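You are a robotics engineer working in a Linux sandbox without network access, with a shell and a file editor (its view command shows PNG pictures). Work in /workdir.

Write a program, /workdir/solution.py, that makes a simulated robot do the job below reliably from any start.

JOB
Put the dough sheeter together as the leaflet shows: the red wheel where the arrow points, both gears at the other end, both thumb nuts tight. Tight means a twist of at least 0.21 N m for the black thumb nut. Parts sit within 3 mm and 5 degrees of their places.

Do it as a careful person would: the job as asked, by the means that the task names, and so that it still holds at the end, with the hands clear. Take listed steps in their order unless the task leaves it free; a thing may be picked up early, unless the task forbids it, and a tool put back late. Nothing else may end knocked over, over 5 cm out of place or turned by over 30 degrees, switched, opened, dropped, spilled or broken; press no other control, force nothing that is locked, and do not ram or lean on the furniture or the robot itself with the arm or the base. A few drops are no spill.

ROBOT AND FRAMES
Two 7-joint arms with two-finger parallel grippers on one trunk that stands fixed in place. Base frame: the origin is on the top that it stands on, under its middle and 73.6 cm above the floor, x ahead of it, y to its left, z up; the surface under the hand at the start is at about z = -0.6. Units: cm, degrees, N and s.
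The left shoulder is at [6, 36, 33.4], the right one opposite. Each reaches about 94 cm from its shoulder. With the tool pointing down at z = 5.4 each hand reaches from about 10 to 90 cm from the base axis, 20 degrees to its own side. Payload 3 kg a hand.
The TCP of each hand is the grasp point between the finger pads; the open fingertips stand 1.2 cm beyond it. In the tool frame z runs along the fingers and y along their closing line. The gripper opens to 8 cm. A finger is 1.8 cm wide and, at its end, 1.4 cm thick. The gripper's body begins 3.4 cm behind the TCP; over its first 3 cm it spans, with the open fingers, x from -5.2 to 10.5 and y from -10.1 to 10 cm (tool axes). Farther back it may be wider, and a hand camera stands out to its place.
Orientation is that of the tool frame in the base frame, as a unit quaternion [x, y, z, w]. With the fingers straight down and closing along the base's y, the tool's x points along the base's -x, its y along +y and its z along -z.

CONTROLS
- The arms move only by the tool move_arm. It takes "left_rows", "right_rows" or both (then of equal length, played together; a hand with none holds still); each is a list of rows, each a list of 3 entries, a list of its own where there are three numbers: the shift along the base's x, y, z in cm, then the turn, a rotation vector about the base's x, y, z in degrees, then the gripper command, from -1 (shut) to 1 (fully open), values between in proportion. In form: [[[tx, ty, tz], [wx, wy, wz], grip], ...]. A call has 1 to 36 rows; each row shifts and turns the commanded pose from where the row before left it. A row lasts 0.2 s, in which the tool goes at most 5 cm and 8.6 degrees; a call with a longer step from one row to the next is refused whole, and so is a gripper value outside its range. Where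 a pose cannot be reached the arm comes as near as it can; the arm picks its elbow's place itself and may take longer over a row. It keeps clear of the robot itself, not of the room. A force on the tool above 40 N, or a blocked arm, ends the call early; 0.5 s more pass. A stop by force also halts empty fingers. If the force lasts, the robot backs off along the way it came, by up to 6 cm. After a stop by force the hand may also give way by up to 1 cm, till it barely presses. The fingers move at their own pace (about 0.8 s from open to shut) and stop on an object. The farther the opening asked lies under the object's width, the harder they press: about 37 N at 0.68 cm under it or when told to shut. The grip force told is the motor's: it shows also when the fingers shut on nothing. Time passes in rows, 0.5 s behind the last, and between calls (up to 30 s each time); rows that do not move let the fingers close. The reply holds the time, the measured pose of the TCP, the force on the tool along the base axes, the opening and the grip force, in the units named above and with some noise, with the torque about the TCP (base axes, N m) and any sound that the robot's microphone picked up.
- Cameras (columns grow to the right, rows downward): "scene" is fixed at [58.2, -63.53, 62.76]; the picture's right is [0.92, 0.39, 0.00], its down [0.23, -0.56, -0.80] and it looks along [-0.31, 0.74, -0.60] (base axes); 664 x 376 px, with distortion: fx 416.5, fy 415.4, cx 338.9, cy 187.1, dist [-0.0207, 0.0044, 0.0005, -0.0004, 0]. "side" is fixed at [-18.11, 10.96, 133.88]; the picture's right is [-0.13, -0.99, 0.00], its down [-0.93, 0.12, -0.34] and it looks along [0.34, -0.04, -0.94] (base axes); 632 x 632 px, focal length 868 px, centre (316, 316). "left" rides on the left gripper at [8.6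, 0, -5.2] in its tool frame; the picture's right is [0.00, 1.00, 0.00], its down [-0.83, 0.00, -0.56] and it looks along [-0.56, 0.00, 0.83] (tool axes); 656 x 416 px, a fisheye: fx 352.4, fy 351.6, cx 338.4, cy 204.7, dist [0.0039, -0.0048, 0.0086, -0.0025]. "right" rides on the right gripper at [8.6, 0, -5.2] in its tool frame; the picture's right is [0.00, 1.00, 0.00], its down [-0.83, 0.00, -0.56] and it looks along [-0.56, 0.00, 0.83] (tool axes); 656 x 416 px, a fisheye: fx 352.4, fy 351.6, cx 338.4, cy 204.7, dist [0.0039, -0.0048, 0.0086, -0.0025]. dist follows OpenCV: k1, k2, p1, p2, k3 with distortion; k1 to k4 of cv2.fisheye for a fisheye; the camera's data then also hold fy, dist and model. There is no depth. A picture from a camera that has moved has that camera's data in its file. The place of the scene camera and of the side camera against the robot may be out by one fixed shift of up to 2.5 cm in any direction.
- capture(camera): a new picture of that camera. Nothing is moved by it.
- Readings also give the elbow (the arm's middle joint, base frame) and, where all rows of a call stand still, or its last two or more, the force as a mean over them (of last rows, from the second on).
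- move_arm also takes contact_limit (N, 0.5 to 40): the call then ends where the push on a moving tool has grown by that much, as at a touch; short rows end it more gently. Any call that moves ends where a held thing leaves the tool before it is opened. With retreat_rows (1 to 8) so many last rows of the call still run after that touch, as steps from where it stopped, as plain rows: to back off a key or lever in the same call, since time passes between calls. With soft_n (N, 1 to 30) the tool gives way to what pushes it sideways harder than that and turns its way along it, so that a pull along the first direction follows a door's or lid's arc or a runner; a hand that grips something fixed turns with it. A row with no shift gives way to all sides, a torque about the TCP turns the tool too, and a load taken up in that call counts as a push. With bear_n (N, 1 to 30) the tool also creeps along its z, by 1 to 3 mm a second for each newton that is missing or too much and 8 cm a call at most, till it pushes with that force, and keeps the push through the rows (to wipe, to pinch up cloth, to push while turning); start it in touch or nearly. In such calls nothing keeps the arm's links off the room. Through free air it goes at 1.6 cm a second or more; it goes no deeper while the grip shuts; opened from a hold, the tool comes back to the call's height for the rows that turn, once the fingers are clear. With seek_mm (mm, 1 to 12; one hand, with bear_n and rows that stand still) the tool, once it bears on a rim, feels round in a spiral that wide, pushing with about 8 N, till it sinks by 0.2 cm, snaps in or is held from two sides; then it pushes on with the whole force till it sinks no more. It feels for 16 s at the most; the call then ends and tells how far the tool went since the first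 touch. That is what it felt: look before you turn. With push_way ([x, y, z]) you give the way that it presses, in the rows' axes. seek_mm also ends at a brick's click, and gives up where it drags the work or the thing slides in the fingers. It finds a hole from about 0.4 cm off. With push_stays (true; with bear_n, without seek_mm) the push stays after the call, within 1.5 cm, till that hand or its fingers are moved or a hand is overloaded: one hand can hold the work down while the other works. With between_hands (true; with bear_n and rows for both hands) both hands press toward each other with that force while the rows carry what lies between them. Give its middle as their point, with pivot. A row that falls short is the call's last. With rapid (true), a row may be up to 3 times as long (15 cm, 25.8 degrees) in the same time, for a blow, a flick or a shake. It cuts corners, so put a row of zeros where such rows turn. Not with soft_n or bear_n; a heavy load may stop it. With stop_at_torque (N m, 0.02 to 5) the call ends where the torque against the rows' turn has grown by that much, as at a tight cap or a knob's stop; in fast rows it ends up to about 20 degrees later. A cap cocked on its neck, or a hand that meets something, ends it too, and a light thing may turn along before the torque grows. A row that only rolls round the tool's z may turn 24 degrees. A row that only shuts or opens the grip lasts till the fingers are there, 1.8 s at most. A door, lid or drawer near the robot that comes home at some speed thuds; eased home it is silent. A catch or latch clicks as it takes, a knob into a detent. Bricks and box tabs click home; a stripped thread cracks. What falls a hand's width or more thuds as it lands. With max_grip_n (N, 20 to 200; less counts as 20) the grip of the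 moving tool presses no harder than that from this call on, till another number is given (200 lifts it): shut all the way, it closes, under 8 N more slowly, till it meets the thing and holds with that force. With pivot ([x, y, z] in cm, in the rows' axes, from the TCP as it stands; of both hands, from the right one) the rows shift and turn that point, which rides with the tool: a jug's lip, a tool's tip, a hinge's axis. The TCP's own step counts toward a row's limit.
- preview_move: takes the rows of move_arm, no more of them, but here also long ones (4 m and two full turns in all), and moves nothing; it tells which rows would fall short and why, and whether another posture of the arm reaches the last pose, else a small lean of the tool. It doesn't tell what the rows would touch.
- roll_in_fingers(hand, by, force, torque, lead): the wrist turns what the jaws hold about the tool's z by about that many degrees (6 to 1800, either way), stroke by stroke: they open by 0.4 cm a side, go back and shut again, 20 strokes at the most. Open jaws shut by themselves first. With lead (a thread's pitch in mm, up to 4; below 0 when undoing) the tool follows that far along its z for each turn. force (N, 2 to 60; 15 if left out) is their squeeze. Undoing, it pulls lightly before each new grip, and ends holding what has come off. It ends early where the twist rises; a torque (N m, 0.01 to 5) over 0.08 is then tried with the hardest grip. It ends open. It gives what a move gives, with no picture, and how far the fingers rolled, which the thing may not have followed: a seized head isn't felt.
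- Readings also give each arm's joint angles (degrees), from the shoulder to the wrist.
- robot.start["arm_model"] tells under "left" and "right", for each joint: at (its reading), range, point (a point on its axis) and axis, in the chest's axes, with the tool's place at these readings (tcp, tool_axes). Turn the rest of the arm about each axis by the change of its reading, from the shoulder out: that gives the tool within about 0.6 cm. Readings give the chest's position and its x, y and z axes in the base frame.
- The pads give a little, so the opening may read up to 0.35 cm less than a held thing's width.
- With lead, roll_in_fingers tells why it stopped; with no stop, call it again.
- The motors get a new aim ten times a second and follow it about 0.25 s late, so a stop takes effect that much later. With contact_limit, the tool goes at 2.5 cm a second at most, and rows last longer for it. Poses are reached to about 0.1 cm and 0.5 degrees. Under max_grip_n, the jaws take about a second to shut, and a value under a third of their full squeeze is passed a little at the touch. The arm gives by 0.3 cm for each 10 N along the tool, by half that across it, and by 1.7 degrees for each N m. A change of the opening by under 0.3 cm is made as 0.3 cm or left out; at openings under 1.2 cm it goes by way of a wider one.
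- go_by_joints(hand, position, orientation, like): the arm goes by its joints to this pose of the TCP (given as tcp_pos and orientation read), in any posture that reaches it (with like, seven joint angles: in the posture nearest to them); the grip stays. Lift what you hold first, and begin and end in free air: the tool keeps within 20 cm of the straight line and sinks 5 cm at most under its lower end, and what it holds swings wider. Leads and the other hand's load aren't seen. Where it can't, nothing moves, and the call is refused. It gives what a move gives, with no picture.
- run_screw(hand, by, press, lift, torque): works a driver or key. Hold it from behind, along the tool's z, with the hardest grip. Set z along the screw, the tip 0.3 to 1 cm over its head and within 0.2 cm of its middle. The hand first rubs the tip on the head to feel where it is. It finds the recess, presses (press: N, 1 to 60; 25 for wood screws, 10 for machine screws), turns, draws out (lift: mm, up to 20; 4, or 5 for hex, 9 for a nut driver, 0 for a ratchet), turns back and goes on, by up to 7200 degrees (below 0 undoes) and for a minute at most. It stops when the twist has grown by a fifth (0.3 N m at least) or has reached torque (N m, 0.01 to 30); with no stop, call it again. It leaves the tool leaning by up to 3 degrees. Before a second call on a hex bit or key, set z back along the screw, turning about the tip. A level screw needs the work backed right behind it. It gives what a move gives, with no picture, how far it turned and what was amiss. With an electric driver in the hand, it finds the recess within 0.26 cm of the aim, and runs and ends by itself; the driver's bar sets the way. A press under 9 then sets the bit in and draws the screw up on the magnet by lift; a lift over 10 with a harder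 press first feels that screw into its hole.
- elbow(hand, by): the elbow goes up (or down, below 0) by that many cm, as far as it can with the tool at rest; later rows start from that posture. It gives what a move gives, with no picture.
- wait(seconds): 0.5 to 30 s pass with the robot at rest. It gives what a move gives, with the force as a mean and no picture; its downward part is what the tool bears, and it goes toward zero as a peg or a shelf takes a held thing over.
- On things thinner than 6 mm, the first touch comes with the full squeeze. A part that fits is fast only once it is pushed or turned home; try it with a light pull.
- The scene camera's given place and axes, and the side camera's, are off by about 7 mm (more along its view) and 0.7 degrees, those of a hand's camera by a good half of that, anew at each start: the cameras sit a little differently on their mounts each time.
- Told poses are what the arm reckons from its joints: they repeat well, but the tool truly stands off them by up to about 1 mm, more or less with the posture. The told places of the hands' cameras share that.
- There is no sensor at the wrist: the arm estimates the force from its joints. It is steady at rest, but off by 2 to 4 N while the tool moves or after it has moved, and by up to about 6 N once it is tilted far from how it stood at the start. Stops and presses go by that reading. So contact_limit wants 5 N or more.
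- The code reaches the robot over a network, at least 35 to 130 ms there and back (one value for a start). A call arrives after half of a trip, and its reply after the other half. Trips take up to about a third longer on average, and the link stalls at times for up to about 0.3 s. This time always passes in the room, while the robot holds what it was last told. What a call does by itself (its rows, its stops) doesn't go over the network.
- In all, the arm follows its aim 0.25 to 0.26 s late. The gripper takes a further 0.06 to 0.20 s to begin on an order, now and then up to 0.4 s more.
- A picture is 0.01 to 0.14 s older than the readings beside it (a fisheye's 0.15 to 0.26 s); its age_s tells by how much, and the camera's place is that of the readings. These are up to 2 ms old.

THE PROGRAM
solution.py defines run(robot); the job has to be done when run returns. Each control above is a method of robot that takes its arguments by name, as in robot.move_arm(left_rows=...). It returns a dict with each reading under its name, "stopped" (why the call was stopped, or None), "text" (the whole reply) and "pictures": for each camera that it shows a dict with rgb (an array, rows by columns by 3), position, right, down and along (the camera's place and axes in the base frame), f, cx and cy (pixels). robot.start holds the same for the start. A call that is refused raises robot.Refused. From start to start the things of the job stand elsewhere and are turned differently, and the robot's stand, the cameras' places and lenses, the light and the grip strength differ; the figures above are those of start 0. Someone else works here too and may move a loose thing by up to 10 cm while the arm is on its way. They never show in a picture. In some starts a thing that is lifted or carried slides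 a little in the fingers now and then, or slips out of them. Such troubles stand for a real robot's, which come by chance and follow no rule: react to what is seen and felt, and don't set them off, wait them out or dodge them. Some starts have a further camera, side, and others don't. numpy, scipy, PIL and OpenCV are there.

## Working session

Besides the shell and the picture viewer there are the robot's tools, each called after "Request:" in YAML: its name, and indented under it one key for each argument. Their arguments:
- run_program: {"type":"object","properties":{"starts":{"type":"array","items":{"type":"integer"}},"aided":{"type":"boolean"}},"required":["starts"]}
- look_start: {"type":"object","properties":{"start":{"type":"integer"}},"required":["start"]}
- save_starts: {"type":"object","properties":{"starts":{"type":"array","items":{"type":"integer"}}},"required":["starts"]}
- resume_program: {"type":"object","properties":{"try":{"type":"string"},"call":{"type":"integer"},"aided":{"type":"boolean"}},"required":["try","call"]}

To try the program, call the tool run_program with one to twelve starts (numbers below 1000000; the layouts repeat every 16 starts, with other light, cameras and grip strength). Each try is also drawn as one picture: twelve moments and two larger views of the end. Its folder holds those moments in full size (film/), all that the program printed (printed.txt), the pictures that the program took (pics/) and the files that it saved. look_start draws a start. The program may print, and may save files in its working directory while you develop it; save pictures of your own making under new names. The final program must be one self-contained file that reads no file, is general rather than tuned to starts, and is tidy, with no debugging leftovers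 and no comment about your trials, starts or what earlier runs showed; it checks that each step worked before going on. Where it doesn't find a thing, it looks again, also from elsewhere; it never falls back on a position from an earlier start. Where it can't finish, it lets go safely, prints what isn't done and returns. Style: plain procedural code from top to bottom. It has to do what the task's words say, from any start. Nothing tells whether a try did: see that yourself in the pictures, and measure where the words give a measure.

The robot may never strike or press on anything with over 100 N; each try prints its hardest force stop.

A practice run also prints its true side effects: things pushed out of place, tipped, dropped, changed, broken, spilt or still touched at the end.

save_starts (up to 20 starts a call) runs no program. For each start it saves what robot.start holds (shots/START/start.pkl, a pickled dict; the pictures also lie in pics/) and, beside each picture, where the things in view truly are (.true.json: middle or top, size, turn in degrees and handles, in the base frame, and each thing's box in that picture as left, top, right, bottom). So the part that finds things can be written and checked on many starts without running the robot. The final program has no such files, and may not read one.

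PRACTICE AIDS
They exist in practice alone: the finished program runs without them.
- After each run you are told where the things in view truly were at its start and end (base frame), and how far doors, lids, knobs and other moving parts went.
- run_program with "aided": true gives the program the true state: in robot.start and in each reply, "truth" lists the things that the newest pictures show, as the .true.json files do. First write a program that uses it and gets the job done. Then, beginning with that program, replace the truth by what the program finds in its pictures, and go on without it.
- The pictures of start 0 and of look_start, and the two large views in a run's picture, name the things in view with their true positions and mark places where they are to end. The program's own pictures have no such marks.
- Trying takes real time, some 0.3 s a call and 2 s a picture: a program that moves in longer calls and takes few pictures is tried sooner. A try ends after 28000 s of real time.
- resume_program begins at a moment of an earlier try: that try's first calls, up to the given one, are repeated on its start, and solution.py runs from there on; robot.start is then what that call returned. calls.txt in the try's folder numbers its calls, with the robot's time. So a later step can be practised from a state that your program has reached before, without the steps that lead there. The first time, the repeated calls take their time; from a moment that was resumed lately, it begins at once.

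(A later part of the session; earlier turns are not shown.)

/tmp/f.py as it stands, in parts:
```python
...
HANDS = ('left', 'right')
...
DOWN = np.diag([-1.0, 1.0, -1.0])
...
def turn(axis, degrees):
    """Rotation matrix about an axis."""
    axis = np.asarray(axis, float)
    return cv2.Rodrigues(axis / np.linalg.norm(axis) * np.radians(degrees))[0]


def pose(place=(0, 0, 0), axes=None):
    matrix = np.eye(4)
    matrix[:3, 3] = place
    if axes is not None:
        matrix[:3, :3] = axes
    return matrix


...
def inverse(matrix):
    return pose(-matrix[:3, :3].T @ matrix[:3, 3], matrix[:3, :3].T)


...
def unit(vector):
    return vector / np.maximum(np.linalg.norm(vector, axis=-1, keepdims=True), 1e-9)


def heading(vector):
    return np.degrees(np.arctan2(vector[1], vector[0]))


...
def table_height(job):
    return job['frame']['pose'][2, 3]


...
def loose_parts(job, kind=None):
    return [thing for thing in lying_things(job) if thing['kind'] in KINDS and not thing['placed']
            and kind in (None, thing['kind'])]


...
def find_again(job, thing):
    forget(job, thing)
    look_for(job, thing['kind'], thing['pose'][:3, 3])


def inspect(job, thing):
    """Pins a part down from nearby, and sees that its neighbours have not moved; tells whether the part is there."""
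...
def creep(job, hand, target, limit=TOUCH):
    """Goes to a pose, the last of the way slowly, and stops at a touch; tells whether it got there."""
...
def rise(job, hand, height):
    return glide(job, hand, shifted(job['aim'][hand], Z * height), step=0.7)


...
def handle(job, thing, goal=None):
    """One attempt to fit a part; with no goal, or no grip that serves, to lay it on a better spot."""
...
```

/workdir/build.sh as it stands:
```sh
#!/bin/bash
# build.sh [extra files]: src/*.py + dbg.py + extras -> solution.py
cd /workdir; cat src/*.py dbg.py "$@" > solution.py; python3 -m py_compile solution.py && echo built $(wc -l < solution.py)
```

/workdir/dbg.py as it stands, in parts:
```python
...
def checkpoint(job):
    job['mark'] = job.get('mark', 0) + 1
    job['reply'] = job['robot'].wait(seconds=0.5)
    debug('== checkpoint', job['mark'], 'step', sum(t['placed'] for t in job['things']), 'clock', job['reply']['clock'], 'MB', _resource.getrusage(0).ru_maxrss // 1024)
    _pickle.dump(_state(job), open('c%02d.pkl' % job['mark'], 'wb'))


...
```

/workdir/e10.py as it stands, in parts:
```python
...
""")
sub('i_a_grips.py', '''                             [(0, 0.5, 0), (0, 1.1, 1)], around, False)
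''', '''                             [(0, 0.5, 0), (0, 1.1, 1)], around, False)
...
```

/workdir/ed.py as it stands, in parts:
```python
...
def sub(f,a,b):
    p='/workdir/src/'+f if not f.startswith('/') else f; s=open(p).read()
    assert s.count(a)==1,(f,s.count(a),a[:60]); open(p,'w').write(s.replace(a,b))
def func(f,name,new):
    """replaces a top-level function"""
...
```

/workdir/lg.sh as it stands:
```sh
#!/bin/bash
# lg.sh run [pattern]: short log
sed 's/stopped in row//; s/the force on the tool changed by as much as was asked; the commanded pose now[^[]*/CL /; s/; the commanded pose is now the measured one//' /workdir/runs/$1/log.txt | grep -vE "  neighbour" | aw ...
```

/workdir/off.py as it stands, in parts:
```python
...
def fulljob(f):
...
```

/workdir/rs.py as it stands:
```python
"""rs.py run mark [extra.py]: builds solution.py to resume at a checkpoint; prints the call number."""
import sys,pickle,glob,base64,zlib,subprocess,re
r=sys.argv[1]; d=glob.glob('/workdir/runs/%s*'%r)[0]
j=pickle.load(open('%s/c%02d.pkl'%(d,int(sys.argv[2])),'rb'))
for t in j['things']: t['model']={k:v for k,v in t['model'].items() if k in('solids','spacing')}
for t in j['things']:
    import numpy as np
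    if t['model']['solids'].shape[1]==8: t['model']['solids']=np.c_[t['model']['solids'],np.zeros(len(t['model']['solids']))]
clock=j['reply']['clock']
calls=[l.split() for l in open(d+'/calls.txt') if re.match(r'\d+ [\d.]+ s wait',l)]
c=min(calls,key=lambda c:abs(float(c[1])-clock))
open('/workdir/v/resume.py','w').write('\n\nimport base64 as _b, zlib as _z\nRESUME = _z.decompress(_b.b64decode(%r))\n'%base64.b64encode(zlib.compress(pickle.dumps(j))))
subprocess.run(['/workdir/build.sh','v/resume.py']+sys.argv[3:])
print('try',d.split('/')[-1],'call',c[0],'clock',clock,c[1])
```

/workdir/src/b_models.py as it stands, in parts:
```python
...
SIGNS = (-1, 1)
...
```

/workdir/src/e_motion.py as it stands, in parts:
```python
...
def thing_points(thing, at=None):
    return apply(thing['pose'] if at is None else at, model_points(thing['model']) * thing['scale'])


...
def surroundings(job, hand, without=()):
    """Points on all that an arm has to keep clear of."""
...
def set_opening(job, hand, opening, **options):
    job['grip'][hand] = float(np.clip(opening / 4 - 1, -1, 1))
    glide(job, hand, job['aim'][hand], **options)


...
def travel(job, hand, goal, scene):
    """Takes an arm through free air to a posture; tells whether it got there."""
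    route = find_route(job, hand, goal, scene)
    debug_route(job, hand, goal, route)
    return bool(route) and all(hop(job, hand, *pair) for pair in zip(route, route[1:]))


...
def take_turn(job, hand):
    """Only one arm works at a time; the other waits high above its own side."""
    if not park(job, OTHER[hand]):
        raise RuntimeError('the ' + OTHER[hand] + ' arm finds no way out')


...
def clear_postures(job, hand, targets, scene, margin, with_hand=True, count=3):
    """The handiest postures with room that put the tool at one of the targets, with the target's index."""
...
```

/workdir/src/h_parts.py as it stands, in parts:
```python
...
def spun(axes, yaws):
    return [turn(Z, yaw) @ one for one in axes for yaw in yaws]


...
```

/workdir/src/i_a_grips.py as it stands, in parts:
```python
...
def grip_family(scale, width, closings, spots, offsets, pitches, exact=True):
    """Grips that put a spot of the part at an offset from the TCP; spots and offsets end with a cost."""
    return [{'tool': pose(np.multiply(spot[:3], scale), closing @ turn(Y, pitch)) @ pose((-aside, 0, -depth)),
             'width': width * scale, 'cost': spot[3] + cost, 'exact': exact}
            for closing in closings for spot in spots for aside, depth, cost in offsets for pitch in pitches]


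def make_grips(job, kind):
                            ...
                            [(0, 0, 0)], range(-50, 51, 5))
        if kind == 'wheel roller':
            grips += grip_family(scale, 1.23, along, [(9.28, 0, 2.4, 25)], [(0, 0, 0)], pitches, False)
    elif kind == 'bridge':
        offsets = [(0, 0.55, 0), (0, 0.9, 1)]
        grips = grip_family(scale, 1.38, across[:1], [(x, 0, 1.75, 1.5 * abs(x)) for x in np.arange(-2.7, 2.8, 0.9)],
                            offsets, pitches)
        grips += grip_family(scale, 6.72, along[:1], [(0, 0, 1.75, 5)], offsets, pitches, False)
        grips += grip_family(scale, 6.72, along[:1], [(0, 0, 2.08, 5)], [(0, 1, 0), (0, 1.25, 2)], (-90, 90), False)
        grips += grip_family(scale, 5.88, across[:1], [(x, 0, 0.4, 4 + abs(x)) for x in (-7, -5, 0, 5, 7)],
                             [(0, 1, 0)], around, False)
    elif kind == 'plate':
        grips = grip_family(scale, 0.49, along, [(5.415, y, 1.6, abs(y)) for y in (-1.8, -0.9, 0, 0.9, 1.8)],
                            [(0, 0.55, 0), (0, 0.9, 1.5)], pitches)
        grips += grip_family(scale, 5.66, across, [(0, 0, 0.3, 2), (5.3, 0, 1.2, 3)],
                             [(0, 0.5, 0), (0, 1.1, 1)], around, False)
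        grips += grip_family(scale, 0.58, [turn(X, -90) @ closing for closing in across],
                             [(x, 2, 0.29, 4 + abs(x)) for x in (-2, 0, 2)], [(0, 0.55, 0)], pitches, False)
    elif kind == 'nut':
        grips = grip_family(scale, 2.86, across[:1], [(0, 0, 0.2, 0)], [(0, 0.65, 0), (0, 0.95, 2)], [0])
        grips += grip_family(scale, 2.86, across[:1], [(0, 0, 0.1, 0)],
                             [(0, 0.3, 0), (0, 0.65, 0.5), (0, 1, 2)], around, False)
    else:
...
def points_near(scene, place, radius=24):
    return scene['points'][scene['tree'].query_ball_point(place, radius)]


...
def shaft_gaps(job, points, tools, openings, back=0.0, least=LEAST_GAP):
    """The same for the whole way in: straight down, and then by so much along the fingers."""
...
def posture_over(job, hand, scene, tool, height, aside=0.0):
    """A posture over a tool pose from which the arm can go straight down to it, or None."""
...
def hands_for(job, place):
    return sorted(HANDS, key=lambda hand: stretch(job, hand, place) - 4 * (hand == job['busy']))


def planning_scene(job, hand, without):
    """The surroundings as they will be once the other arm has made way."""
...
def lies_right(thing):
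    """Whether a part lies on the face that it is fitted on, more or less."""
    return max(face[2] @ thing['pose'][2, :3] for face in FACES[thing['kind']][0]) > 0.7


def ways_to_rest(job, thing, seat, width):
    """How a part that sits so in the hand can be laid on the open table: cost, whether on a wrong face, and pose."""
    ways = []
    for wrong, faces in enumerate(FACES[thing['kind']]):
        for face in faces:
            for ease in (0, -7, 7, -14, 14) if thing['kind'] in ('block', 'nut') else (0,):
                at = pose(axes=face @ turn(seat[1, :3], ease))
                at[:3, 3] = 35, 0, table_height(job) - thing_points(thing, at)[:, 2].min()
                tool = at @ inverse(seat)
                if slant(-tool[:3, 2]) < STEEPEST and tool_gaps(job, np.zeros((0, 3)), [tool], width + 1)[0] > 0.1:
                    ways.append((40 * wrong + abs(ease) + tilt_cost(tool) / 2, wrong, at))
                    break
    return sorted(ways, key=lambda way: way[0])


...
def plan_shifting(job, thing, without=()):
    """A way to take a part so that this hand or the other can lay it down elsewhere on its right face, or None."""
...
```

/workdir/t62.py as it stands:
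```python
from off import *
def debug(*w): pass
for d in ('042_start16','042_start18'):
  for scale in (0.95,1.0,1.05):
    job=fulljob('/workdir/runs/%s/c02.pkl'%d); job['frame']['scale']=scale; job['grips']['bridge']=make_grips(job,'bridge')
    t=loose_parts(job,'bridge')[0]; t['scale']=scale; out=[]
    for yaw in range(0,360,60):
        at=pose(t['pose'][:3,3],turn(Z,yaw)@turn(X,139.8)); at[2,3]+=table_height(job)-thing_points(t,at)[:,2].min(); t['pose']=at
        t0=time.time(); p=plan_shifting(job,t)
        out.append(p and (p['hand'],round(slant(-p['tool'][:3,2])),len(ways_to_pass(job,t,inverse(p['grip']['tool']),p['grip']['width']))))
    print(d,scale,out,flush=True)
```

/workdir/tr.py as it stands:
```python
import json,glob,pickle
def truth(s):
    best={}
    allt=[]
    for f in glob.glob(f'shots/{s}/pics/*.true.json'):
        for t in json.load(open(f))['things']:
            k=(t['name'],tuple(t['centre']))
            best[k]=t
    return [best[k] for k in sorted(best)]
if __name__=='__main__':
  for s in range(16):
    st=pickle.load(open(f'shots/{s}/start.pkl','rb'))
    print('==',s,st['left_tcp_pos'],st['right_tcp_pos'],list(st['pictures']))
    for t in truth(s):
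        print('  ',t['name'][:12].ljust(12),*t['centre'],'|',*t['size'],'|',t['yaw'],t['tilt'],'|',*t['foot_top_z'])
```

```bash
cd /workdir; export OMP_NUM_THREADS=1; python3 - <<'EOF'
from ed import *
sub('i_a_grips.py', "[(0, 0, 2.08, 5)], [(0, 1, 0), (0, 1.25, 2)], (-90, 90), False)", "[(0, 0, 2.12, 5)], [(0, 1.3, 0)], (-90, 90), False)")
sub('i_a_grips.py', '''    """How a part that sits so in the hand can be laid on the open table: cost, whether on a wrong face, and pose."""
    ways = []
''', '''    """How a part that sits so in the hand can be laid on the open table: cost, whether on a wrong face, and pose.

    A small part may be set down a little askew, and a bridge that is held lengthwise may tip down from its long edge.
    """
    ways, lengthwise = [], thing['kind'] == 'bridge' and abs(seat[1, 0]) > 0.9
    eases = (0, -7, 7, -14, 14) if thing['kind'] in ('block', 'nut') else (0, -48, 48) if lengthwise else (0,)
''')
sub('i_a_grips.py', "for ease in (0, -7, 7, -14, 14) if thing['kind'] in ('block', 'nut') else (0,):", "for ease in eases:")
EOF
sed -i "s/len(ways_to_pass(job,t,inverse(p\['grip'\]\['tool'\]),p\['grip'\]\['width'\]))/round(p['cost'])/" t62.py; python3 t62.py
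```

```text
042_start16 0.95 [None, None, None, None, None, None]
042_start16 1.0 [None, None, None, None, None, None]
042_start16 1.05 [None, None, None, None, None, None]
042_start18 0.95 [None, ('left', 50, 77), ('left', 50, 77), None, None, None]
042_start18 1.0 [None, ('left', 50, 78), ('left', 50, 78), None, None, None]
042_start18 1.05 [None, None, None, None, None, None]
```

```bash
cd /workdir; export OMP_NUM_THREADS=1; cat > t63.py <<'EOF'
from off import *
def debug(*w): pass
for d in ('042_start16','042_start18'):
  job=fulljob('/workdir/runs/%s/c02.pkl'%d); scale=job['frame']['scale']
  t=loose_parts(job,'bridge')[0]
  G=grip_family(scale, 6.72, [turn(Z,-90)@DOWN], [(0, 0, 2.12, 5)], [(0, 1.3, 2)], (-90,), False); g=G[0]
  print('rest',[(round(c),w) for c,w,_ in ways_to_rest(job,t,inverse(g['tool']),g['width'])])
  S={h:planning_scene(job,h,[t]) for h in HANDS}
  for yaw in range(0,360,60):
    at=pose(t['pose'][:3,3],turn(Z,yaw)@turn(X,139.8)); at[2,3]+=table_height(job)-thing_points(t,at)[:,2].min(); t['pose']=at
    tool=at@g['tool']
    print(yaw,tool[:3,3],tool[:3,2],[shaft_gaps(job,thing_points(t),[tool],7.9,b) for b in (0,2.4,3.2,4)],shaft_gaps(job,points_near(S['left'],at[:3,3]),[tool],7.9,2.4),[posture_over(job,h,S[h],tool,8,-2.4*tool[:3,2]) is not None for h in HANDS])
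EOF
python3 t63.py
```

```text
rest [(52, 0), (92, 1)]
0 [49.98 28.62  1.32] [ 0.    0.76 -0.65] [array([-0.35]), array([0.2]), array([0.25]), array([0.25])] [-1.6] [True, False]
60 [52.03 29.8   1.32] [-0.66  0.38 -0.65] [array([-0.35]), array([0.2]), array([0.25]), array([0.25])] [-1.8] [False, False]
120 [52.03 32.17  1.32] [-0.66 -0.38 -0.65] [array([-0.35]), array([0.2]), array([0.25]), array([0.25])] [0.32] [False, False]
180 [49.98 33.35  1.32] [-0.   -0.76 -0.65] [array([-0.35]), array([0.2]), array([0.25]), array([0.25])] [0.08] [True, False]
240 [47.94 32.17  1.32] [ 0.66 -0.38 -0.65] [array([-0.35]), array([0.2]), array([0.25]), array([0.25])] [-0.85] [True, False]
300 [47.94 29.8   1.32] [ 0.66  0.38 -0.65] [array([-0.35]), array([0.2]), array([0.25]), array([0.25])] [-0.8] [True, False]
rest [(52, 0), (92, 1)]
0 [47.96 30.7   1.29] [ 0.    0.76 -0.65] [array([-0.35]), array([0.2]), array([0.25]), array([0.25])] [-0.5] [True, True]
60 [50.   31.88  1.29] [-0.66  0.38 -0.65] [array([-0.35]), array([0.2]), array([0.25]), array([0.25])] [0.3] [True, False]
120 [50.   34.22  1.29] [-0.66 -0.38 -0.65] [array([-0.35]), array([0.2]), array([0.25]), array([0.25])] [0.3] [True, False]
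180 [47.96 35.39  1.29] [-0.   -0.76 -0.65] [array([-0.35]), array([-0.14]), array([-0.14]), array([-0.14])] [-0.14] [False, False]
240 [45.93 34.22  1.29] [ 0.66 -0.38 -0.65] [array([-0.35]), array([0.2]), array([0.25]), array([0.25])] [-0.3] [True, False]
300 [45.93 31.88  1.29] [ 0.66  0.38 -0.65] [array([-0.35]), array([0.2]), array([0.25]), array([0.25])] [-0.25] [True, True]
```

```bash
cd /workdir; cat runs/*/printed.txt 2>/dev/null | grep slipped | sort | uniq -c; ls runs/0{18,20,21,26}*/printed.txt | wc -l; for f in $(grep -l "bridge slipped" runs/*/printed.txt); do d=$(dirname $f); echo $d; grep "inspect bridge" $d/log.txt | cut -c1-150; done
```

```text
      7 The block slipped out of the fingers; looking for it.
      2 The bridge slipped out of the fingers; looking for it.
      1 The nut slipped out of the fingers; looking for it.
      1 The plate slipped out of the fingers; looking for it.
      2 The wheel roller slipped out of the fingers; looking for it.
36
runs/026_start13
[ 723   72] inspect bridge ['v109', 'v110'] 0.53 [42.54 24.38  1.34] [-0.1   0.08 -0.08] [0. 0. 1.]
[ 764   75] inspect bridge ['v117', 'v118'] 0.52 [42.59 24.4   1.37] [ 0.02 -0.08  0.01] [ 0. -0.  1.]
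runs/026_start22
[ 217   34] inspect bridge ['v021', 'v022', 'v023'] 0.51 [46.05 24.61  0.59] [-0.1   0.08 -0.01] [-0.01  0.23  0.97]
[ 648   59] inspect bridge ['v093', 'v094'] 0.67 [ 47.98 -23.15  -0.89] [-0.02 -0.15  0.  ] [-0.  0.  1.]
[ 689   62] inspect bridge ['v101', 'v102'] 0.72 [ 47.8  -23.02  -0.87] [ 0.    0.03 -0.01] [0. 0. 1.]
```

```bash
cd /workdir; export OMP_NUM_THREADS=1; cat > t64.py <<'EOF'
from off import *
def debug(*w): pass
for d in ('042_start16','042_start18'):
  job=fulljob('/workdir/runs/%s/c01.pkl'%d)
  t=loose_parts(job,'bridge')[0]; start=t['pose']
  for side in SIGNS:
    at=start@pose(axes=turn(X,40.2*side)); at[2,3]+=table_height(job)-thing_points(t,at)[:,2].min(); at[:3,3]+=start[:3,1]*side*1.9; t['pose']=at
    p=plan_shifting(job,t); print(d,side,at[2,1],p and (p['hand'],p['cost'],p['tool'][:3,2]))
EOF
python3 t64.py
```

```text
042_start16 -1 0.6454576877239506 None
042_start16 1 -0.6454576877239504 None
042_start18 -1 0.6454576877239506 None
042_start18 1 -0.6454576877239504 None
```

```bash
cd /workdir; export OMP_NUM_THREADS=1; python3 - <<'EOF'
from ed import *
import re
old=open('/workdir/src_ctx12/i_a_grips.py').read()
func('i_a_grips.py','ways_to_rest',re.search(r'^def ways_to_rest\(.*?(?=\n\n\n)',old,re.S|re.M).group(0))
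sub('i_a_grips.py', "        grips += grip_family(scale, 6.72, along[:1], [(0, 0, 2.12, 5)], [(0, 1.3, 0)], (-90, 90), False)\n", "")
sub('i_a_grips.py', '''                             [(0, 1, 0)], around, False)
''', '''                             [(0, 1, 0)], around, False)
        # From above, where it leans on its handle and one long edge.
        grips += grip_family(scale, 4.8, [turn(X, -140) @ closing for closing in across],
                             [(x, -1.49, 2, 5) for x in (-1.5, 1.5)], [(0, 1.43, 0), (0, 1.55, 4)], [0], False)
''')
EOF
diff src/i_a_grips.py src_ctx12/i_a_grips.py; python3 t64.py; python3 t62.py
```

```text
55,57d54
<         # From above, where it leans on its handle and one long edge.
<         grips += grip_family(scale, 4.8, [turn(X, -140) @ closing for closing in across],
<                              [(x, -1.49, 2, 5) for x in (-1.5, 1.5)], [(0, 1.43, 0), (0, 1.55, 4)], [0], False)
63,64d59
<         grips += grip_family(scale, 0.58, [turn(X, -90) @ closing for closing in across],
<                              [(x, 2, 0.29, 4 + abs(x)) for x in (-2, 0, 2)], [(0, 0.55, 0)], pitches, False)
042_start16 -1 0.6454576877239506 ('right', np.float64(49.28273129845763), array([ 0., -0., -1.]))
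042_start16 1 -0.6454576877239504 ('right', np.float64(49.2827312984576), array([ 0.,  0., -1.]))
042_start18 -1 0.6454576877239506 ('right', np.float64(49.28201944866233), array([ 0., -0., -1.]))
042_start18 1 -0.6454576877239504 ('right', np.float64(49.28201944866231), array([-0.,  0., -1.]))
042_start16 0.95 [('left', 0, 49), ('left', 0, 49), ('left', 0, 49), ('left', 0, 49), ('left', 0, 49), ('left', 0, 49)]
042_start16 1.0 [('left', 0, 49), ('left', 0, 49), ('left', 0, 49), ('left', 0, 49), ('left', 0, 49), ('left', 0, 49)]
042_start16 1.05 [('left', 0, 52), ('left', 0, 52), ('left', 0, 52), ('left', 0, 52), ('left', 0, 52), ('left', 0, 52)]
042_start18 0.95 [('left', 0, 49), ('left', 0, 49), ('left', 0, 49), ('left', 0, 49), ('left', 0, 49), ('left', 0, 49)]
042_start18 1.0 [('left', 0, 49), ('left', 0, 49), ('left', 0, 49), ('left', 0, 49), ('left', 0, 49), ('left', 0, 49)]
042_start18 1.05 [('left', 0, 52), ('left', 0, 52), ('left', 0, 52), ('left', 0, 52), ('left', 0, 52), ('left', 0, 52)]
```

```bash
cd /workdir; cat > x_flip3.py <<'EOF'


def clear_the_frame(job):
    thing = loose_parts(job, 'bridge')[0]
    inspect(job, thing)
    hand = hands_for(job, thing['pose'][:3, 3])[0]
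    take_turn(job, hand)
    scene = surroundings(job, hand)
    side = unit(thing['pose'][:3, 1] * (1, 1, 0))
    place = thing['pose'][:3, 3] + 2.9 * side + 1.2 * Z
    targets = [pose(place + 8 * Z, axes) for axes in spun([DOWN], heading(side) + np.array([0, 180]))]
    assert any(travel(job, hand, joints, scene) for joints, _ in clear_postures(job, hand, targets, scene, 1.0))
    set_opening(job, hand, 0)
    creep(job, hand, pose(place, job['aim'][hand][:3, :3]))
    creep(job, hand, pose(place - 1.6 * Z + 0.6 * side, job['aim'][hand][:3, :3]))
    rise(job, hand, 10)
    checkpoint(job)
    find_again(job, thing)
    for _ in range(4):
        if not lies_right(loose_parts(job, 'bridge')[0]):
            handle(job, loose_parts(job, 'bridge')[0])
    inspect(job, loose_parts(job, 'bridge')[0])
    raise RuntimeError('end of test')
EOF
python3 rs.py 042_start18 1 x_flip3.py
```

```text
built 2797
try 042_start18 call 86 clock 186.6 186.6
```

Request:
resume_program:
  try: "042_start18"
  call: 86

```text
start 18: the program ran to its end; ended at 351 s after 79 calls; force stops 1, the hardest at 40 N; side effects: none; picture: runs/043_start18/film.png
truly, at the start (base frame, cm): wheel roller middle [22.1, -14.5, 3.0], turned -13.0 degrees; plain roller middle [30.1, -32.9, 4.5], turned -68.0 degrees; brass block middle [36.7, 6.8, 0.7], turned -147.0 degrees; brass block middle [22.5, 4.6, 0.7], turned 124.0 degrees; brass block middle [22.8, -0.2, 0.7], turned 0.0 degrees; brass block middle [37.6, -2.3, 1.5], turned -106.0 degrees; green bridge middle [15.0, 7.6, 1.0], turned 88.0 degrees; white feed plate middle [56.3, 20.8, 0.8], turned 134.0 degrees; white feed plate middle [53.9, -38.7, 0.8], turned 17.0 degrees; black thumb nut middle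 [46.7, 20.5, 0.4], turned 154.0 degrees; black thumb nut middle [46.8, 7.6, 0.4], turned -91.0 degrees; leaflet middle [63.1, -6.5, 13.0], turned -90.0 degrees; sheeter parts board middle [32.8, 20.0, 0.5], turned -90.0 degrees; roller rest middle [26.1, -35.2, 2.1], turned -68.0 degrees
truly, at the end (base frame, cm): wheel roller middle [22.1, -14.5, 3.0], turned -13.0 degrees; plain roller middle [30.1, -32.9, 4.5], turned -68.0 degrees; brass block middle [36.7, 6.8, 0.7], turned -147.0 degrees; brass block middle [22.5, 4.6, 0.7], turned 124.0 degrees; brass block middle [22.8, -0.2, 0.7], turned 0.0 degrees; brass block middle [37.6, -2.3, 1.5], turned -106.0 degrees; green bridge middle [42.1, -29.0, 1.0], turned 150.0 degrees; white feed plate middle [56.3, 20.8, 0.8], turned 134.0 degrees; white feed plate middle [53.9, -38.7, 0.8], turned 17.0 degrees; black thumb nut middle [46.7, 20.5, 0.4], turned 154.0 degrees; black thumb nut middle [46.8, 7.6, 0.4], turned -91.0 degrees
Stopped: end of test.
Not done: wheel roller, lower block, lower block, plain roller, upper block, upper block, bridge, thumb nut, thumb nut, feed plate, feed plate.
```

```bash
cd /workdir; python3 final.py; ./lg.sh 043_start18 | grep -v "File\|~~~" | cut -c1-190; ls runs/043_start18/v*.pkl | tr '\n' ' ' | sed 's/runs.043_start18.//g'; cat sv.py
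```

```text
unused top [] twice []
long []
2616 lines
[ 150    4] inspect bridge ['v030', 'v031'] 0.63 [ 44.02 -25.05   2.18] [ 0.02 -0.05 -0.06] [-0. -0. -1.]
[ 159    5]   ! creep glide right  7 (right hand): the force on the tool passed its limit at 40 N (the readings are from after the [ 46.93 -26.7    2.56] off [-0.13  0.09  0.78] 0.2 F [-0.4,
[ 162    5] == checkpoint 2 step 0 clock 218.0 MB 157
[ 177    8] candidate bridge [ 45.29 -25.88   1.94] 0.58 138
[ 190   10] inspect bridge ['v036', 'v037'] 0.57 [ 45.34 -25.86   2.01] [0.05 0.02 0.07] [ 0.01 -0.69 -0.73]
[ 191   10] no plan bridge
[ 199   12] inspect bridge ['v038', 'v039'] 0.57 [ 45.32 -25.86   1.97] [-0.02  0.01 -0.04] [ 0.01 -0.68 -0.73]
[ 200   12] no plan bridge
[ 207   14] inspect bridge ['v040', 'v041'] 0.57 [ 45.36 -25.85   2.11] [0.04 0.   0.14] [ 0.   -0.68 -0.73]
[ 208   15] plan bridge right shift 53.8 tilt 3 [-1.48 -0.48  0.79] 6.7 7.5 0
[ 211   15] still there v042 0.61 1.0 [-0.08 -0.14 -0.  ] 0.0
[ 215   15] still there v043 0.63 1.0 [ 0.06  0.13 -0.01] 0.1
[ 218   15] take right True [-0.03  0.07 -0.01]
[ 219   15] closed 4.45 4.74 [-0.1, -0.2, -1.7] 29.7
[ 224   15] lifted 4.45 [-1.5, -0.1, -3.6] [0.15, -0.05, -0.36]
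[ 225   15] seat v044 0.61 [-0.08  0.15  0.06] [ 1.77 -0.06 -0.27]
[ 231   16] meeting [array([ 23.61,  -4.11,   0.  , 131.62,  84.75,  69.17,  -2.98]), array([ 11.02, -13.83,   0.  , 135.36,  76.44,  80.39,   1.13])] [3.16 1.66 1.19] [-0.   -0.62 -0.79] 1.
[ 236   17] seat v045 0.78 [ 0.   -0.01  0.06] [1.16 0.01 0.14]
[ 245   17] facing v046 [-0.03 -0.01  3.03]
[ 251   17] passing 1.38 [-0.08  0.03  0.04] [-0.2, 2.4, 0.0] v047
[ 262   17] seat v048 0.73 [0.03 0.05 0.31] [-1.38 -0.4  -0.01]
[ 279   18] laid [ 42.   -29.    -0.41] [ 0.04 -0.02 -0.08]
[ 293   18] inspect bridge ['v049', 'v050'] 0.58 [ 42.16 -28.96  -0.41] [0.16 0.04 0.01] [0. 0. 1.]
[ 293   18] Traceback (most recent call last):
    clear_the_frame(job)
    raise RuntimeError('end of test')
RuntimeError: end of test
v030.pkl v031.pkl v032.pkl v033.pkl v034.pkl v035.pkl v036.pkl v037.pkl v038.pkl v039.pkl v040.pkl v041.pkl v042.pkl v043.pkl v044.pkl v045.pkl v046.pkl v047.pkl v048.pkl v049.pkl v050.pkl """sv.py run view... : overlays of the job's things on saved views"""
exec(open('/workdir/off.py').read())
def state(d,n):
    job=pickle.load(open('%s/s%03d.pkl'%(d,n),'rb'))
    for t in job['things']:
        fresh(t)
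    return job
def rundir(r): return glob.glob('/workdir/runs/%s*'%r)[0] if '_' not in r else '/workdir/runs/'+r
if __name__=='__main__':
    d=rundir(sys.argv[1]); ims=[]; plain='-p' in sys.argv
    for n in [int(a) for a in sys.argv[2:] if a[0]!='-']:
        v=load_view('%s/v%03d.pkl'%(d,n)); job=state(d,n)
        ims.append(overlay(job,v,[] if plain else [t for t in job['things'] if t['kind'] in KINDS]))
    grid(ims,2 if len(ims)<7 else 3,'/workdir/v/a.png')
```

```bash
cd /workdir; export OMP_NUM_THREADS=1; python3 - <<'EOF'
from ed import *
sub('i_a_grips.py', '''        # From above, where it leans on its handle and one long edge.
        grips += grip_family(scale, 4.8, [turn(X, -140) @ closing for closing in across],
                             [(x, -1.49, 2, 5) for x in (-1.5, 1.5)], [(0, 1.43, 0), (0, 1.55, 4)], [0], False)
''', '''        # From above, when it leans on its handle and one long edge.
        grips += grip_family(scale, 4.7, [turn(X, -139) @ closing for closing in across],
                             [(x, -1.49, 2, 0) for x in (-1.5, 1.5)],
                             [(0, 1.4 + more, 30 * more) for more in (0, 0.12, 0.24, 0.36)], [0], False)
''')
sub('i_a_grips.py', '''        grips += grip_family(scale, 0.58, ''', '''        # From above, when it stands on a long edge.
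        grips += grip_family(scale, 0.58, ''')
EOF
cat > t65.py <<'EOF'
from off import *
def debug(*w): pass
for n in (38,40,42):
  job=fulljob('/workdir/runs/043_start18/s%03d.pkl'%n); t=loose_parts(job,'bridge')[0]
  p=plan_shifting(job,t); print(n,t['pose'][2],p and (p['hand'],round(p['cost']),round(p['tool'][2,3]-1.2-table_height(job),2)))
EOF
python3 t65.py; python3 final.py; cp solution.py v/final_B.py; diff v/final_A.py solution.py
```

```text
38 [ 0.01 -0.69 -0.73  2.01] ('right', 50, np.float64(0.3))
40 [ 0.01 -0.68 -0.73  1.97] ('right', 51, np.float64(0.27))
42 [ 0.   -0.68 -0.73  2.11] ('right', 46, np.float64(0.27))
unused top [] twice []
long []
2618 lines
128c128
< BRIDGE_THICKNESS = 0.78
---
> BRIDGE_THICKNESS, PLATE_HALF_WIDTH = 0.78, 2.83
150c150,151
<     'plate': model([pillar(0, 0, 0, 0.58, 5.16, 2.83)] + [pillar(a * 5.415, 0, 0, 2.35, 0.255, 2.83) for a in SIGNS]
---
>     'plate': model([pillar(0, 0, 0, 0.58, 5.16, PLATE_HALF_WIDTH)]
>                    + [pillar(a * 5.415, 0, 0, 2.35, 0.255, PLATE_HALF_WIDTH) for a in SIGNS]
826,827c827
<     view = make_view(picture, hand, job['told mounts'][hand], opening_now(job, hand))
<     return view
---
>     return make_view(picture, hand, job['told mounts'][hand], opening_now(job, hand))
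1272a1273,1274
>             if thing['kind'] == 'plate' and abs(at[2, 1]) > 0.9:
>                 spots = [(a * length, np.copysign(PLATE_HALF_WIDTH, at[2, 1]), 0.3) for a in np.linspace(-1, 1, 8)]
1323a1326,1333
> def plate_rims(job, views, ground, known, region):
>     """Seeds for plates that stand on a long edge: their sides are in the shade, and only the upper rim is white."""
>     half = PLATE_HALF_WIDTH * job['frame']['scale']
>     maps = from_above(job, views, ['white'], table_height(job) + ground + 2 * half, known)
>     return [(*peak, ground + half + KINDS['plate']['level'])
>             for peak in map_peaks(maps, [('white', 0, 5.5, 0.3, 1)], range(0, 180, 3), 3, 3, region)]
> 
> 
1334a1345,1346
>     if kind == 'plate':
>         peaks += [peak for ground in (0, 0.9) for peak in plate_rims(job, views, ground + lift, known, region)]
1406a1419,1422
>         # From above, when it leans on its handle and one long edge.
>         grips += grip_family(scale, 4.7, [turn(X, -139) @ closing for closing in across],
>                              [(x, -1.49, 2, 0) for x in (-1.5, 1.5)],
>                              [(0, 1.4 + more, 30 * more) for more in (0, 0.12, 0.24, 0.36)], [0], False)
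1411a1428,1430
>         # From above, when it stands on a long edge.
>         grips += grip_family(scale, 0.58, [turn(X, -90) @ closing for closing in across],
>                              [(x, 2, 0.29, 4 + abs(x)) for x in (-2, 0, 2)], [(0, 0.55, 0)], pitches, False)
```

Request:
run_program:
  starts: [67,68,69,70,71,72,73,74,75,76]

```text
start 67: the program ran to its end; ended at 1213 s after 521 calls; force stops 0; side effects: none; picture: runs/044_start67/film.png
truly, at the start (base frame, cm): wheel roller middle [17.8, -2.8, 2.7], turned 122.0 degrees; plain roller middle [33.5, -28.6, 4.6], turned -106.0 degrees; brass block middle [16.0, 26.2, 0.8], turned -115.0 degrees; brass block middle [6.8, 15.2, 0.8], turned 108.0 degrees; brass block middle [39.9, 28.2, 1.7], turned 139.0 degrees; brass block middle [28.8, 48.0, 0.8], turned 49.0 degrees; green bridge middle [40.6, 16.5, 2.0], turned -180.0 degrees; white feed plate middle [54.1, 29.1, 0.9], turned 108.0 degrees; white feed plate middle [47.8, -27.5, 0.9], turned -37.0 degrees; black thumb nut middle [35.9, 38.1, 1.4], turned 156.0 degrees; black thumb nut middle [29.9, 30.4, 1.4], turned -41.0 degrees; leaflet middle [62.6, 1.2, 12.4], turned -90.0 degrees; sheeter parts board middle [32.3, 27.8, 0.5], turned -92.0 degrees
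truly, at the end (base frame, cm): wheel roller middle [34.8, -0.2, 5.2], turned -90.0 degrees; plain roller middle [34.8, 1.9, 9.5], turned -90.0 degrees; brass block middle [34.7, 8.5, 11.6], turned 90.0 degrees; brass block middle [34.7, -6.2, 7.4], turned 90.0 degrees; brass block middle [34.7, 8.5, 7.4], turned 90.0 degrees; brass block middle [34.7, -6.2, 11.6], turned -90.0 degrees; green bridge middle [34.8, 1.2, 14.3], turned 90.0 degrees; white feed plate middle [40.9, 1.1, 7.8], turned 90.0 degrees; white feed plate middle [28.6, 1.2, 7.8], turned -90.0 degrees; black thumb nut middle [36.8, -6.2, 14.4], turned 145.0 degrees; black thumb nut middle [32.6, 8.5, 14.4], turned -118.0 degrees
The dough sheeter is put together.

start 68: the program ran to its end; ended at 1443 s after 647 calls; force stops 0; side effects: none; picture: runs/044_start68/film.png
truly, at the start (base frame, cm): wheel roller middle [32.7, -41.1, 2.2], turned 149.0 degrees; plain roller middle [36.7, -24.9, 4.2], turned -58.0 degrees; brass block middle [29.1, 6.5, 1.2], turned 15.0 degrees; brass block middle [15.1, 3.0, 0.4], turned 5.0 degrees; brass block middle [45.8, 12.1, 0.4], turned -26.0 degrees; brass block middle [35.6, -0.7, 1.2], turned 168.0 degrees; green bridge middle [37.6, 25.2, 2.4], turned -85.0 degrees; white feed plate middle [47.6, 27.6, 0.5], turned 98.0 degrees; white feed plate middle [59.4, -29.9, 0.5], turned -42.0 degrees; black thumb nut middle [12.3, 24.7, 0.1], turned 15.0 degrees; black thumb nut middle [19.2, -8.8, 0.1], turned -115.0 degrees; leaflet middle [63.0, 0.7, 12.2], turned -84.0 degrees; roller rest middle [33.2, -27.9, 1.8], turned -58.0 degrees
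truly, at the end (base frame, cm): wheel roller middle [36.2, -2.9, 4.7], turned -85.0 degrees; plain roller middle [36.0, -0.8, 8.9], turned -85.0 degrees; brass block middle [35.4, 5.6, 10.9], turned 95.0 degrees; brass block middle [36.6, -8.6, 6.8], turned 95.0 degrees; brass block middle [35.4, 5.6, 6.8], turned 95.0 degrees; brass block middle [36.6, -8.7, 10.9], turned -85.0 degrees; green bridge middle [36.0, -1.5, 13.5], turned -85.0 degrees; white feed plate middle [30.1, -2.0, 7.2], turned -85.0 degrees; white feed plate middle [41.9, -1.0, 7.2], turned 95.0 degrees; black thumb nut middle [38.6, -8.5, 13.7], turned -157.0 degrees; black thumb nut middle [33.4, 5.4, 13.7], turned 93.0 degrees
The dough sheeter is put together.

start 69: the program ran to its end; ended at 1292 s after 595 calls; force stops 0; side effects: none; picture: runs/044_start69/film.png
truly, at the start (base frame, cm): wheel roller middle [19.2, -17.0, 2.7], turned 71.0 degrees; plain roller middle [35.1, -23.0, 4.6], turned -103.0 degrees; brass block middle [19.2, 10.0, 1.0], turned -1.0 degrees; brass block middle [19.4, 30.7, 1.9], turned 114.0 degrees; brass block middle [19.1, 3.6, 1.0], turned 46.0 degrees; brass block middle [32.7, 22.2, 1.4], turned -34.0 degrees; green bridge middle [35.1, 35.6, 3.0], turned -85.0 degrees; white feed plate middle [55.5, 35.3, 1.1], turned -148.0 degrees; white feed plate middle [50.2, -22.7, 1.1], turned 36.0 degrees; black thumb nut middle [20.3, 36.3, 1.6], turned 118.0 degrees; black thumb nut middle [26.0, 18.8, 0.6], turned 152.0 degrees; leaflet middle [61.0, 7.9, 12.8], turned -84.0 degrees; sheeter parts board middle [28.4, 35.0, 0.8], turned -85.0 degrees
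truly, at the end (base frame, cm): wheel roller middle [35.7, 4.4, 5.1], turned -86.0 degrees; plain roller middle [35.6, 6.4, 9.1], turned -86.0 degrees; brass block middle [36.1, -1.1, 7.1], turned 94.0 degrees; brass block middle [35.1, 12.5, 11.1], turned 94.0 degrees; brass block middle [36.0, -1.1, 11.1], turned -86.0 degrees; brass block middle [35.2, 12.6, 7.1], turned -87.0 degrees; green bridge middle [35.6, 5.8, 13.6], turned -86.0 degrees; white feed plate middle [41.3, 6.2, 7.5], turned 94.0 degrees; white feed plate middle [29.9, 5.4, 7.5], turned 94.0 degrees; black thumb nut middle [38.0, -0.9, 13.7], turned -14.0 degrees; black thumb nut middle [33.2, 12.4, 13.7], turned -57.0 degrees
The dough sheeter is put together.

start 70: the program ran to its end; ended at 1304 s after 576 calls; force stops 0; side effects: none; picture: runs/044_start70/film.png
truly, at the start (base frame, cm): wheel roller middle [11.9, -12.0, 2.3], turned 85.0 degrees; plain roller middle [34.5, -17.2, 4.3], turned -96.0 degrees; brass block middle [17.3, 9.5, 0.3], turned 107.0 degrees; brass block middle [26.1, 50.3, 0.3], turned 43.0 degrees; brass block middle [33.6, 50.5, 0.3], turned 88.0 degrees; brass block middle [23.5, 38.8, 0.3], turned -156.0 degrees; green bridge middle [46.4, 24.4, 2.1], turned 65.0 degrees; white feed plate middle [67.1, 35.2, 0.4], turned 77.0 degrees; white feed plate middle [44.5, -5.7, 0.4], turned 33.0 degrees; black thumb nut middle [36.4, 43.3, 0.9], turned -114.0 degrees; black thumb nut middle [33.9, 31.9, 0.9], turned -179.0 degrees; leaflet middle [64.0, 6.3, 11.7], turned -96.0 degrees; sheeter parts board middle [37.5, 32.8, 0.0], turned -92.0 degrees
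truly, at the end (base frame, cm): wheel roller middle [36.1, 7.6, 4.9], turned -96.0 degrees; plain roller middle [36.4, 9.8, 9.3], turned -96.0 degrees; brass block middle [37.1, 16.6, 7.1], turned -96.0 degrees; brass block middle [35.6, 1.5, 11.6], turned 85.0 degrees; brass block middle [37.1, 16.6, 11.5], turned 84.0 degrees; brass block middle [35.5, 1.5, 7.1], turned -96.0 degrees; green bridge middle [36.3, 9.0, 14.3], turned 84.0 degrees; white feed plate middle [42.6, 8.4, 7.6], turned -95.0 degrees; white feed plate middle [30.1, 9.7, 7.6], turned -96.0 degrees; black thumb nut middle [37.7, 1.3, 14.4], turned -5.0 degrees; black thumb nut middle [34.9, 16.8, 14.4], turned -110.0 degrees
The dough sheeter is put together.

start 71: the program ran to its end; ended at 1427 s after 627 calls; force stops 0; side effects: none; picture: runs/044_start71/film.png
truly, at the start (base frame, cm): wheel roller middle [18.1, -8.5, 2.6], turned 177.0 degrees; plain roller middle [38.7, -17.3, 4.5], turned -63.0 degrees; brass block middle [6.6, 19.9, 0.8], turned -138.0 degrees; brass block middle [43.3, 9.1, 0.8], turned -110.0 degrees; brass block middle [36.3, 33.7, 1.9], turned 145.0 degrees; brass block middle [21.9, 33.3, 1.9], turned 53.0 degrees; green bridge middle [48.1, 39.5, 1.1], turned 174.0 degrees; white feed plate middle [13.8, 8.3, 0.9], turned -104.0 degrees; white feed plate middle [44.7, 0.1, 0.9], turned -77.0 degrees; black thumb nut middle [28.5, 40.8, 1.6], turned -23.0 degrees; black thumb nut middle [28.5, 27.4, 1.6], turned 121.0 degrees; leaflet middle [58.2, 14.6, 13.1], turned -85.0 degrees; sheeter parts board middle [27.2, 31.1, 0.7], turned -80.0 degrees
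truly, at the end (base frame, cm): wheel roller middle [31.5, 1.8, 5.1], turned -85.0 degrees; plain roller middle [31.4, 3.8, 9.2], turned -85.0 degrees; brass block middle [32.1, -3.8, 11.2], turned 95.0 degrees; brass block middle [32.0, -3.8, 7.1], turned -85.0 degrees; brass block middle [30.8, 10.1, 7.1], turned -85.0 degrees; brass block middle [30.8, 10.1, 11.2], turned -85.0 degrees; green bridge middle [31.5, 3.2, 13.7], turned 95.0 degrees; white feed plate middle [25.6, 2.7, 7.5], turned 96.0 degrees; white feed plate middle [37.2, 3.7, 7.5], turned 96.0 degrees; black thumb nut middle [34.0, -3.6, 13.9], turned -116.0 degrees; black thumb nut middle [28.8, 9.9, 13.9], turned 82.0 degrees
The block slipped out of the fingers; looking for it.
The plate slipped out of the fingers; looking for it.
The dough sheeter is put together.

start 72: the program ran to its end; ended at 1534 s after 661 calls; force stops 0; side effects: none; picture: runs/044_start72/film.png
truly, at the start (base frame, cm): wheel roller middle [10.2, -12.3, 2.3], turned 77.0 degrees; plain roller middle [31.2, -25.8, 4.3], turned -101.0 degrees; brass block middle [47.1, 40.8, 0.7], turned 73.0 degrees; brass block middle [20.6, -1.0, 0.4], turned 62.0 degrees; brass block middle [11.6, 19.2, 0.4], turned 72.0 degrees; brass block middle [26.3, -10.5, 0.4], turned 74.0 degrees; green bridge middle [39.0, 26.6, 2.4], turned 79.0 degrees; white feed plate middle [54.7, 30.6, 0.5], turned -156.0 degrees; white feed plate middle [43.2, -14.3, 0.5], turned 94.0 degrees; black thumb nut middle [17.2, 29.9, 0.0], turned -146.0 degrees; black thumb nut middle [31.5, 21.5, 0.6], turned 79.0 degrees; leaflet middle [60.1, 1.2, 11.8], turned -96.0 degrees; sheeter parts board middle [34.2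, 34.2, 0.2], turned -95.0 degrees
truly, at the end (base frame, cm): wheel roller middle [32.2, 2.5, 4.9], turned -96.0 degrees; plain roller middle [32.4, 4.6, 9.2], turned -96.0 degrees; brass block middle [33.0, 11.3, 11.3], turned 84.0 degrees; brass block middle [33.1, 11.3, 7.0], turned -95.0 degrees; brass block middle [31.6, -3.4, 7.0], turned 84.0 degrees; brass block middle [31.6, -3.4, 11.3], turned 85.0 degrees; green bridge middle [32.3, 3.9, 14.0], turned 84.0 degrees; white feed plate middle [38.5, 3.4, 7.5], turned 84.0 degrees; white feed plate middle [26.2, 4.6, 7.5], turned 85.0 degrees; black thumb nut middle [31.0, 11.5, 14.1], turned 19.0 degrees; black thumb nut middle [33.7, -3.6, 14.1], turned 137.0 degrees
The dough sheeter is put together.

start 73: the program ran to its end; ended at 1206 s after 549 calls; force stops 0; side effects: none; picture: runs/044_start73/film.png
truly, at the start (base frame, cm): wheel roller middle [21.8, -17.9, 3.0], turned 177.0 degrees; plain roller middle [36.8, -14.7, 4.5], turned -87.0 degrees; brass block middle [24.1, 22.8, 0.7], turned 57.0 degrees; brass block middle [19.3, 35.2, 1.8], turned -77.0 degrees; brass block middle [15.6, 16.8, 0.7], turned 34.0 degrees; brass block middle [56.4, 40.4, 0.7], turned 180.0 degrees; green bridge middle [31.8, 43.6, 2.9], turned 115.0 degrees; white feed plate middle [43.0, 38.6, 0.8], turned -89.0 degrees; white feed plate middle [54.8, -20.6, 0.8], turned 149.0 degrees; black thumb nut middle [22.5, 28.1, 1.4], turned 88.0 degrees; black thumb nut middle [41.2, 26.0, 0.4], turned -7.0 degrees; leaflet middle [59.1, 12.1, 12.6], turned -84.0 degrees; roller rest middle [32.2, -15.6, 2.2], turned -87.0 degrees; sheeter parts board middle [25.4, 38.9, 0.6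], turned -84.0 degrees
truly, at the end (base frame, cm): wheel roller middle [31.5, 7.9, 5.2], turned -84.0 degrees; plain roller middle [31.4, 10.1, 9.4], turned -84.0 degrees; brass block middle [30.7, 16.6, 7.3], turned -84.0 degrees; brass block middle [30.7, 16.6, 11.5], turned 95.0 degrees; brass block middle [32.1, 2.1, 7.3], turned -84.0 degrees; brass block middle [32.1, 2.1, 11.5], turned 96.0 degrees; green bridge middle [31.4, 9.3, 14.1], turned 96.0 degrees; white feed plate middle [25.4, 8.7, 7.7], turned -84.0 degrees; white feed plate middle [37.4, 10.0, 7.7], turned -84.0 degrees; black thumb nut middle [28.6, 16.4, 14.2], turned 175.0 degrees; black thumb nut middle [34.2, 2.4, 14.2], turned 97.0 degrees
The dough sheeter is put together.

start 74: the program ran to its end; ended at 2004 s after 892 calls; force stops 0; side effects: none; picture: runs/044_start74/film.png
truly, at the start (base frame, cm): wheel roller middle [14.2, -16.8, 2.3], turned -176.0 degrees; plain roller middle [41.1, -17.2, 4.4], turned -110.0 degrees; brass block middle [46.4, 50.7, 0.4], turned -150.0 degrees; brass block middle [15.5, 21.5, 0.3], turned 153.0 degrees; brass block middle [32.3, 60.8, 0.3], turned -3.0 degrees; brass block middle [34.4, 5.0, 1.2], turned -58.0 degrees; green bridge middle [44.5, 22.3, 1.4], turned 122.0 degrees; white feed plate middle [51.8, 42.2, 0.4], turned -95.0 degrees; white feed plate middle [14.0, 8.0, 0.4], turned 31.0 degrees; black thumb nut middle [36.2, 55.4, 0.4], turned 143.0 degrees; black thumb nut middle [36.1, 41.7, 1.0], turned -118.0 degrees; leaflet middle [61.5, 13.7, 11.9], turned -94.0 degrees; sheeter parts board middle [33.1, 42.3, 0.1], turned -94.0 degrees
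truly, at the end (base frame, cm): wheel roller middle [33.6, 14.2, 5.0], turned -94.0 degrees; plain roller middle [33.8, 16.4, 9.5], turned -94.0 degrees; brass block middle [34.3, 23.4, 11.7], turned -94.0 degrees; brass block middle [33.2, 8.0, 11.7], turned -94.0 degrees; brass block middle [34.3, 23.4, 7.3], turned 86.0 degrees; brass block middle [33.2, 8.0, 7.3], turned 86.0 degrees; green bridge middle [33.7, 15.6, 14.5], turned 86.0 degrees; white feed plate middle [40.1, 15.3, 7.7], turned 86.0 degrees; white feed plate middle [27.3, 16.2, 7.7], turned 86.0 degrees; black thumb nut middle [32.1, 23.5, 14.7], turned 142.0 degrees; black thumb nut middle [35.4, 7.8, 14.7], turned 172.0 degrees
The wheel roller slipped out of the fingers; looking for it.
The nut slipped out of the fingers; looking for it.
The dough sheeter is put together.

start 75: the program ran to its end; ended at 1334 s after 648 calls; force stops 0; side effects: none; picture: runs/044_start75/film.png
truly, at the start (base frame, cm): wheel roller middle [5.1, -17.8, 3.2], turned 153.0 degrees; plain roller middle [22.3, -16.6, 4.7], turned -74.0 degrees; brass block middle [20.7, 29.9, 1.0], turned -11.0 degrees; brass block middle [20.9, 41.0, 1.0], turned 61.0 degrees; brass block middle [19.8, 9.3, 1.0], turned -23.0 degrees; brass block middle [14.6, 14.0, 1.0], turned 16.0 degrees; green bridge middle [44.8, 12.4, 2.1], turned -62.0 degrees; white feed plate middle [55.6, 28.0, 1.1], turned 11.0 degrees; white feed plate middle [48.9, -4.5, 1.1], turned 84.0 degrees; black thumb nut middle [42.4, 33.2, 1.7], turned -18.0 degrees; black thumb nut middle [27.4, 21.9, 1.6], turned 164.0 degrees; leaflet middle [63.4, 0.2, 13.2], turned -93.0 degrees; sheeter parts board middle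 [35.9, 30.2, 0.8], turned -94.0 degrees
truly, at the end (base frame, cm): wheel roller middle [35.5, 0.2, 5.3], turned -93.0 degrees; plain roller middle [35.7, 2.2, 9.4], turned -93.0 degrees; brass block middle [35.3, -5.6, 11.4], turned 87.0 degrees; brass block middle [35.9, 8.5, 11.4], turned 87.0 degrees; brass block middle [35.9, 8.6, 7.3], turned -93.0 degrees; brass block middle [35.3, -5.5, 7.3], turned -93.0 degrees; green bridge middle [35.6, 1.5, 14.0], turned -93.0 degrees; white feed plate middle [41.5, 1.2, 7.7], turned -93.0 degrees; white feed plate middle [29.7, 1.7, 7.7], turned 87.0 degrees; black thumb nut middle [37.3, -5.6, 14.1], turned -33.0 degrees; black thumb nut middle [33.9, 8.6, 14.1], turned 60.0 degrees
The dough sheeter is put together.

start 76: the program ran to its end; ended at 1406 s after 590 calls; force stops 0; side effects: none; picture: runs/044_start76/film.png
truly, at the start (base frame, cm): wheel roller middle [17.0, -19.7, 2.8], turned 141.0 degrees; plain roller middle [36.7, -27.3, 4.3], turned -79.0 degrees; brass block middle [28.2, 41.4, 0.6], turned -113.0 degrees; brass block middle [16.3, 1.1, 0.6], turned 162.0 degrees; brass block middle [11.0, 22.3, 0.6], turned 26.0 degrees; brass block middle [22.3, 29.3, 1.5], turned 154.0 degrees; green bridge middle [38.8, 20.7, 2.6], turned -92.0 degrees; white feed plate middle [50.4, 26.0, 0.7], turned -34.0 degrees; white feed plate middle [54.8, -38.1, 0.7], turned 159.0 degrees; black thumb nut middle [27.0, 19.0, 1.2], turned 156.0 degrees; black thumb nut middle [36.8, 8.6, 0.3], turned -105.0 degrees; leaflet middle [57.8, -2.0, 12.1], turned -82.0 degrees; roller rest middle [32.5, -28.8, 2.0], turned -79.0 degrees; sheeter parts board middle [30.8, 23.3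, 0.4], turned -85.0 degrees
truly, at the end (base frame, cm): wheel roller middle [35.7, -4.3, 4.8], turned -85.0 degrees; plain roller middle [35.5, -2.2, 8.9], turned -85.0 degrees; brass block middle [36.2, -9.9, 10.9], turned 95.0 degrees; brass block middle [35.0, 4.0, 6.9], turned 95.0 degrees; brass block middle [36.1, -9.8, 6.9], turned -85.0 degrees; brass block middle [35.0, 4.0, 10.9], turned -85.0 degrees; green bridge middle [35.6, -2.9, 13.4], turned -85.0 degrees; white feed plate middle [29.8, -3.4, 7.3], turned 95.0 degrees; white feed plate middle [41.4, -2.4, 7.3], turned -85.0 degrees; black thumb nut middle [33.0, 3.8, 13.5], turned 124.0 degrees; black thumb nut middle [38.1, -9.7, 13.5], turned 132.0 degrees
The block slipped out of the fingers; looking for it.
The dough sheeter is put together.
```

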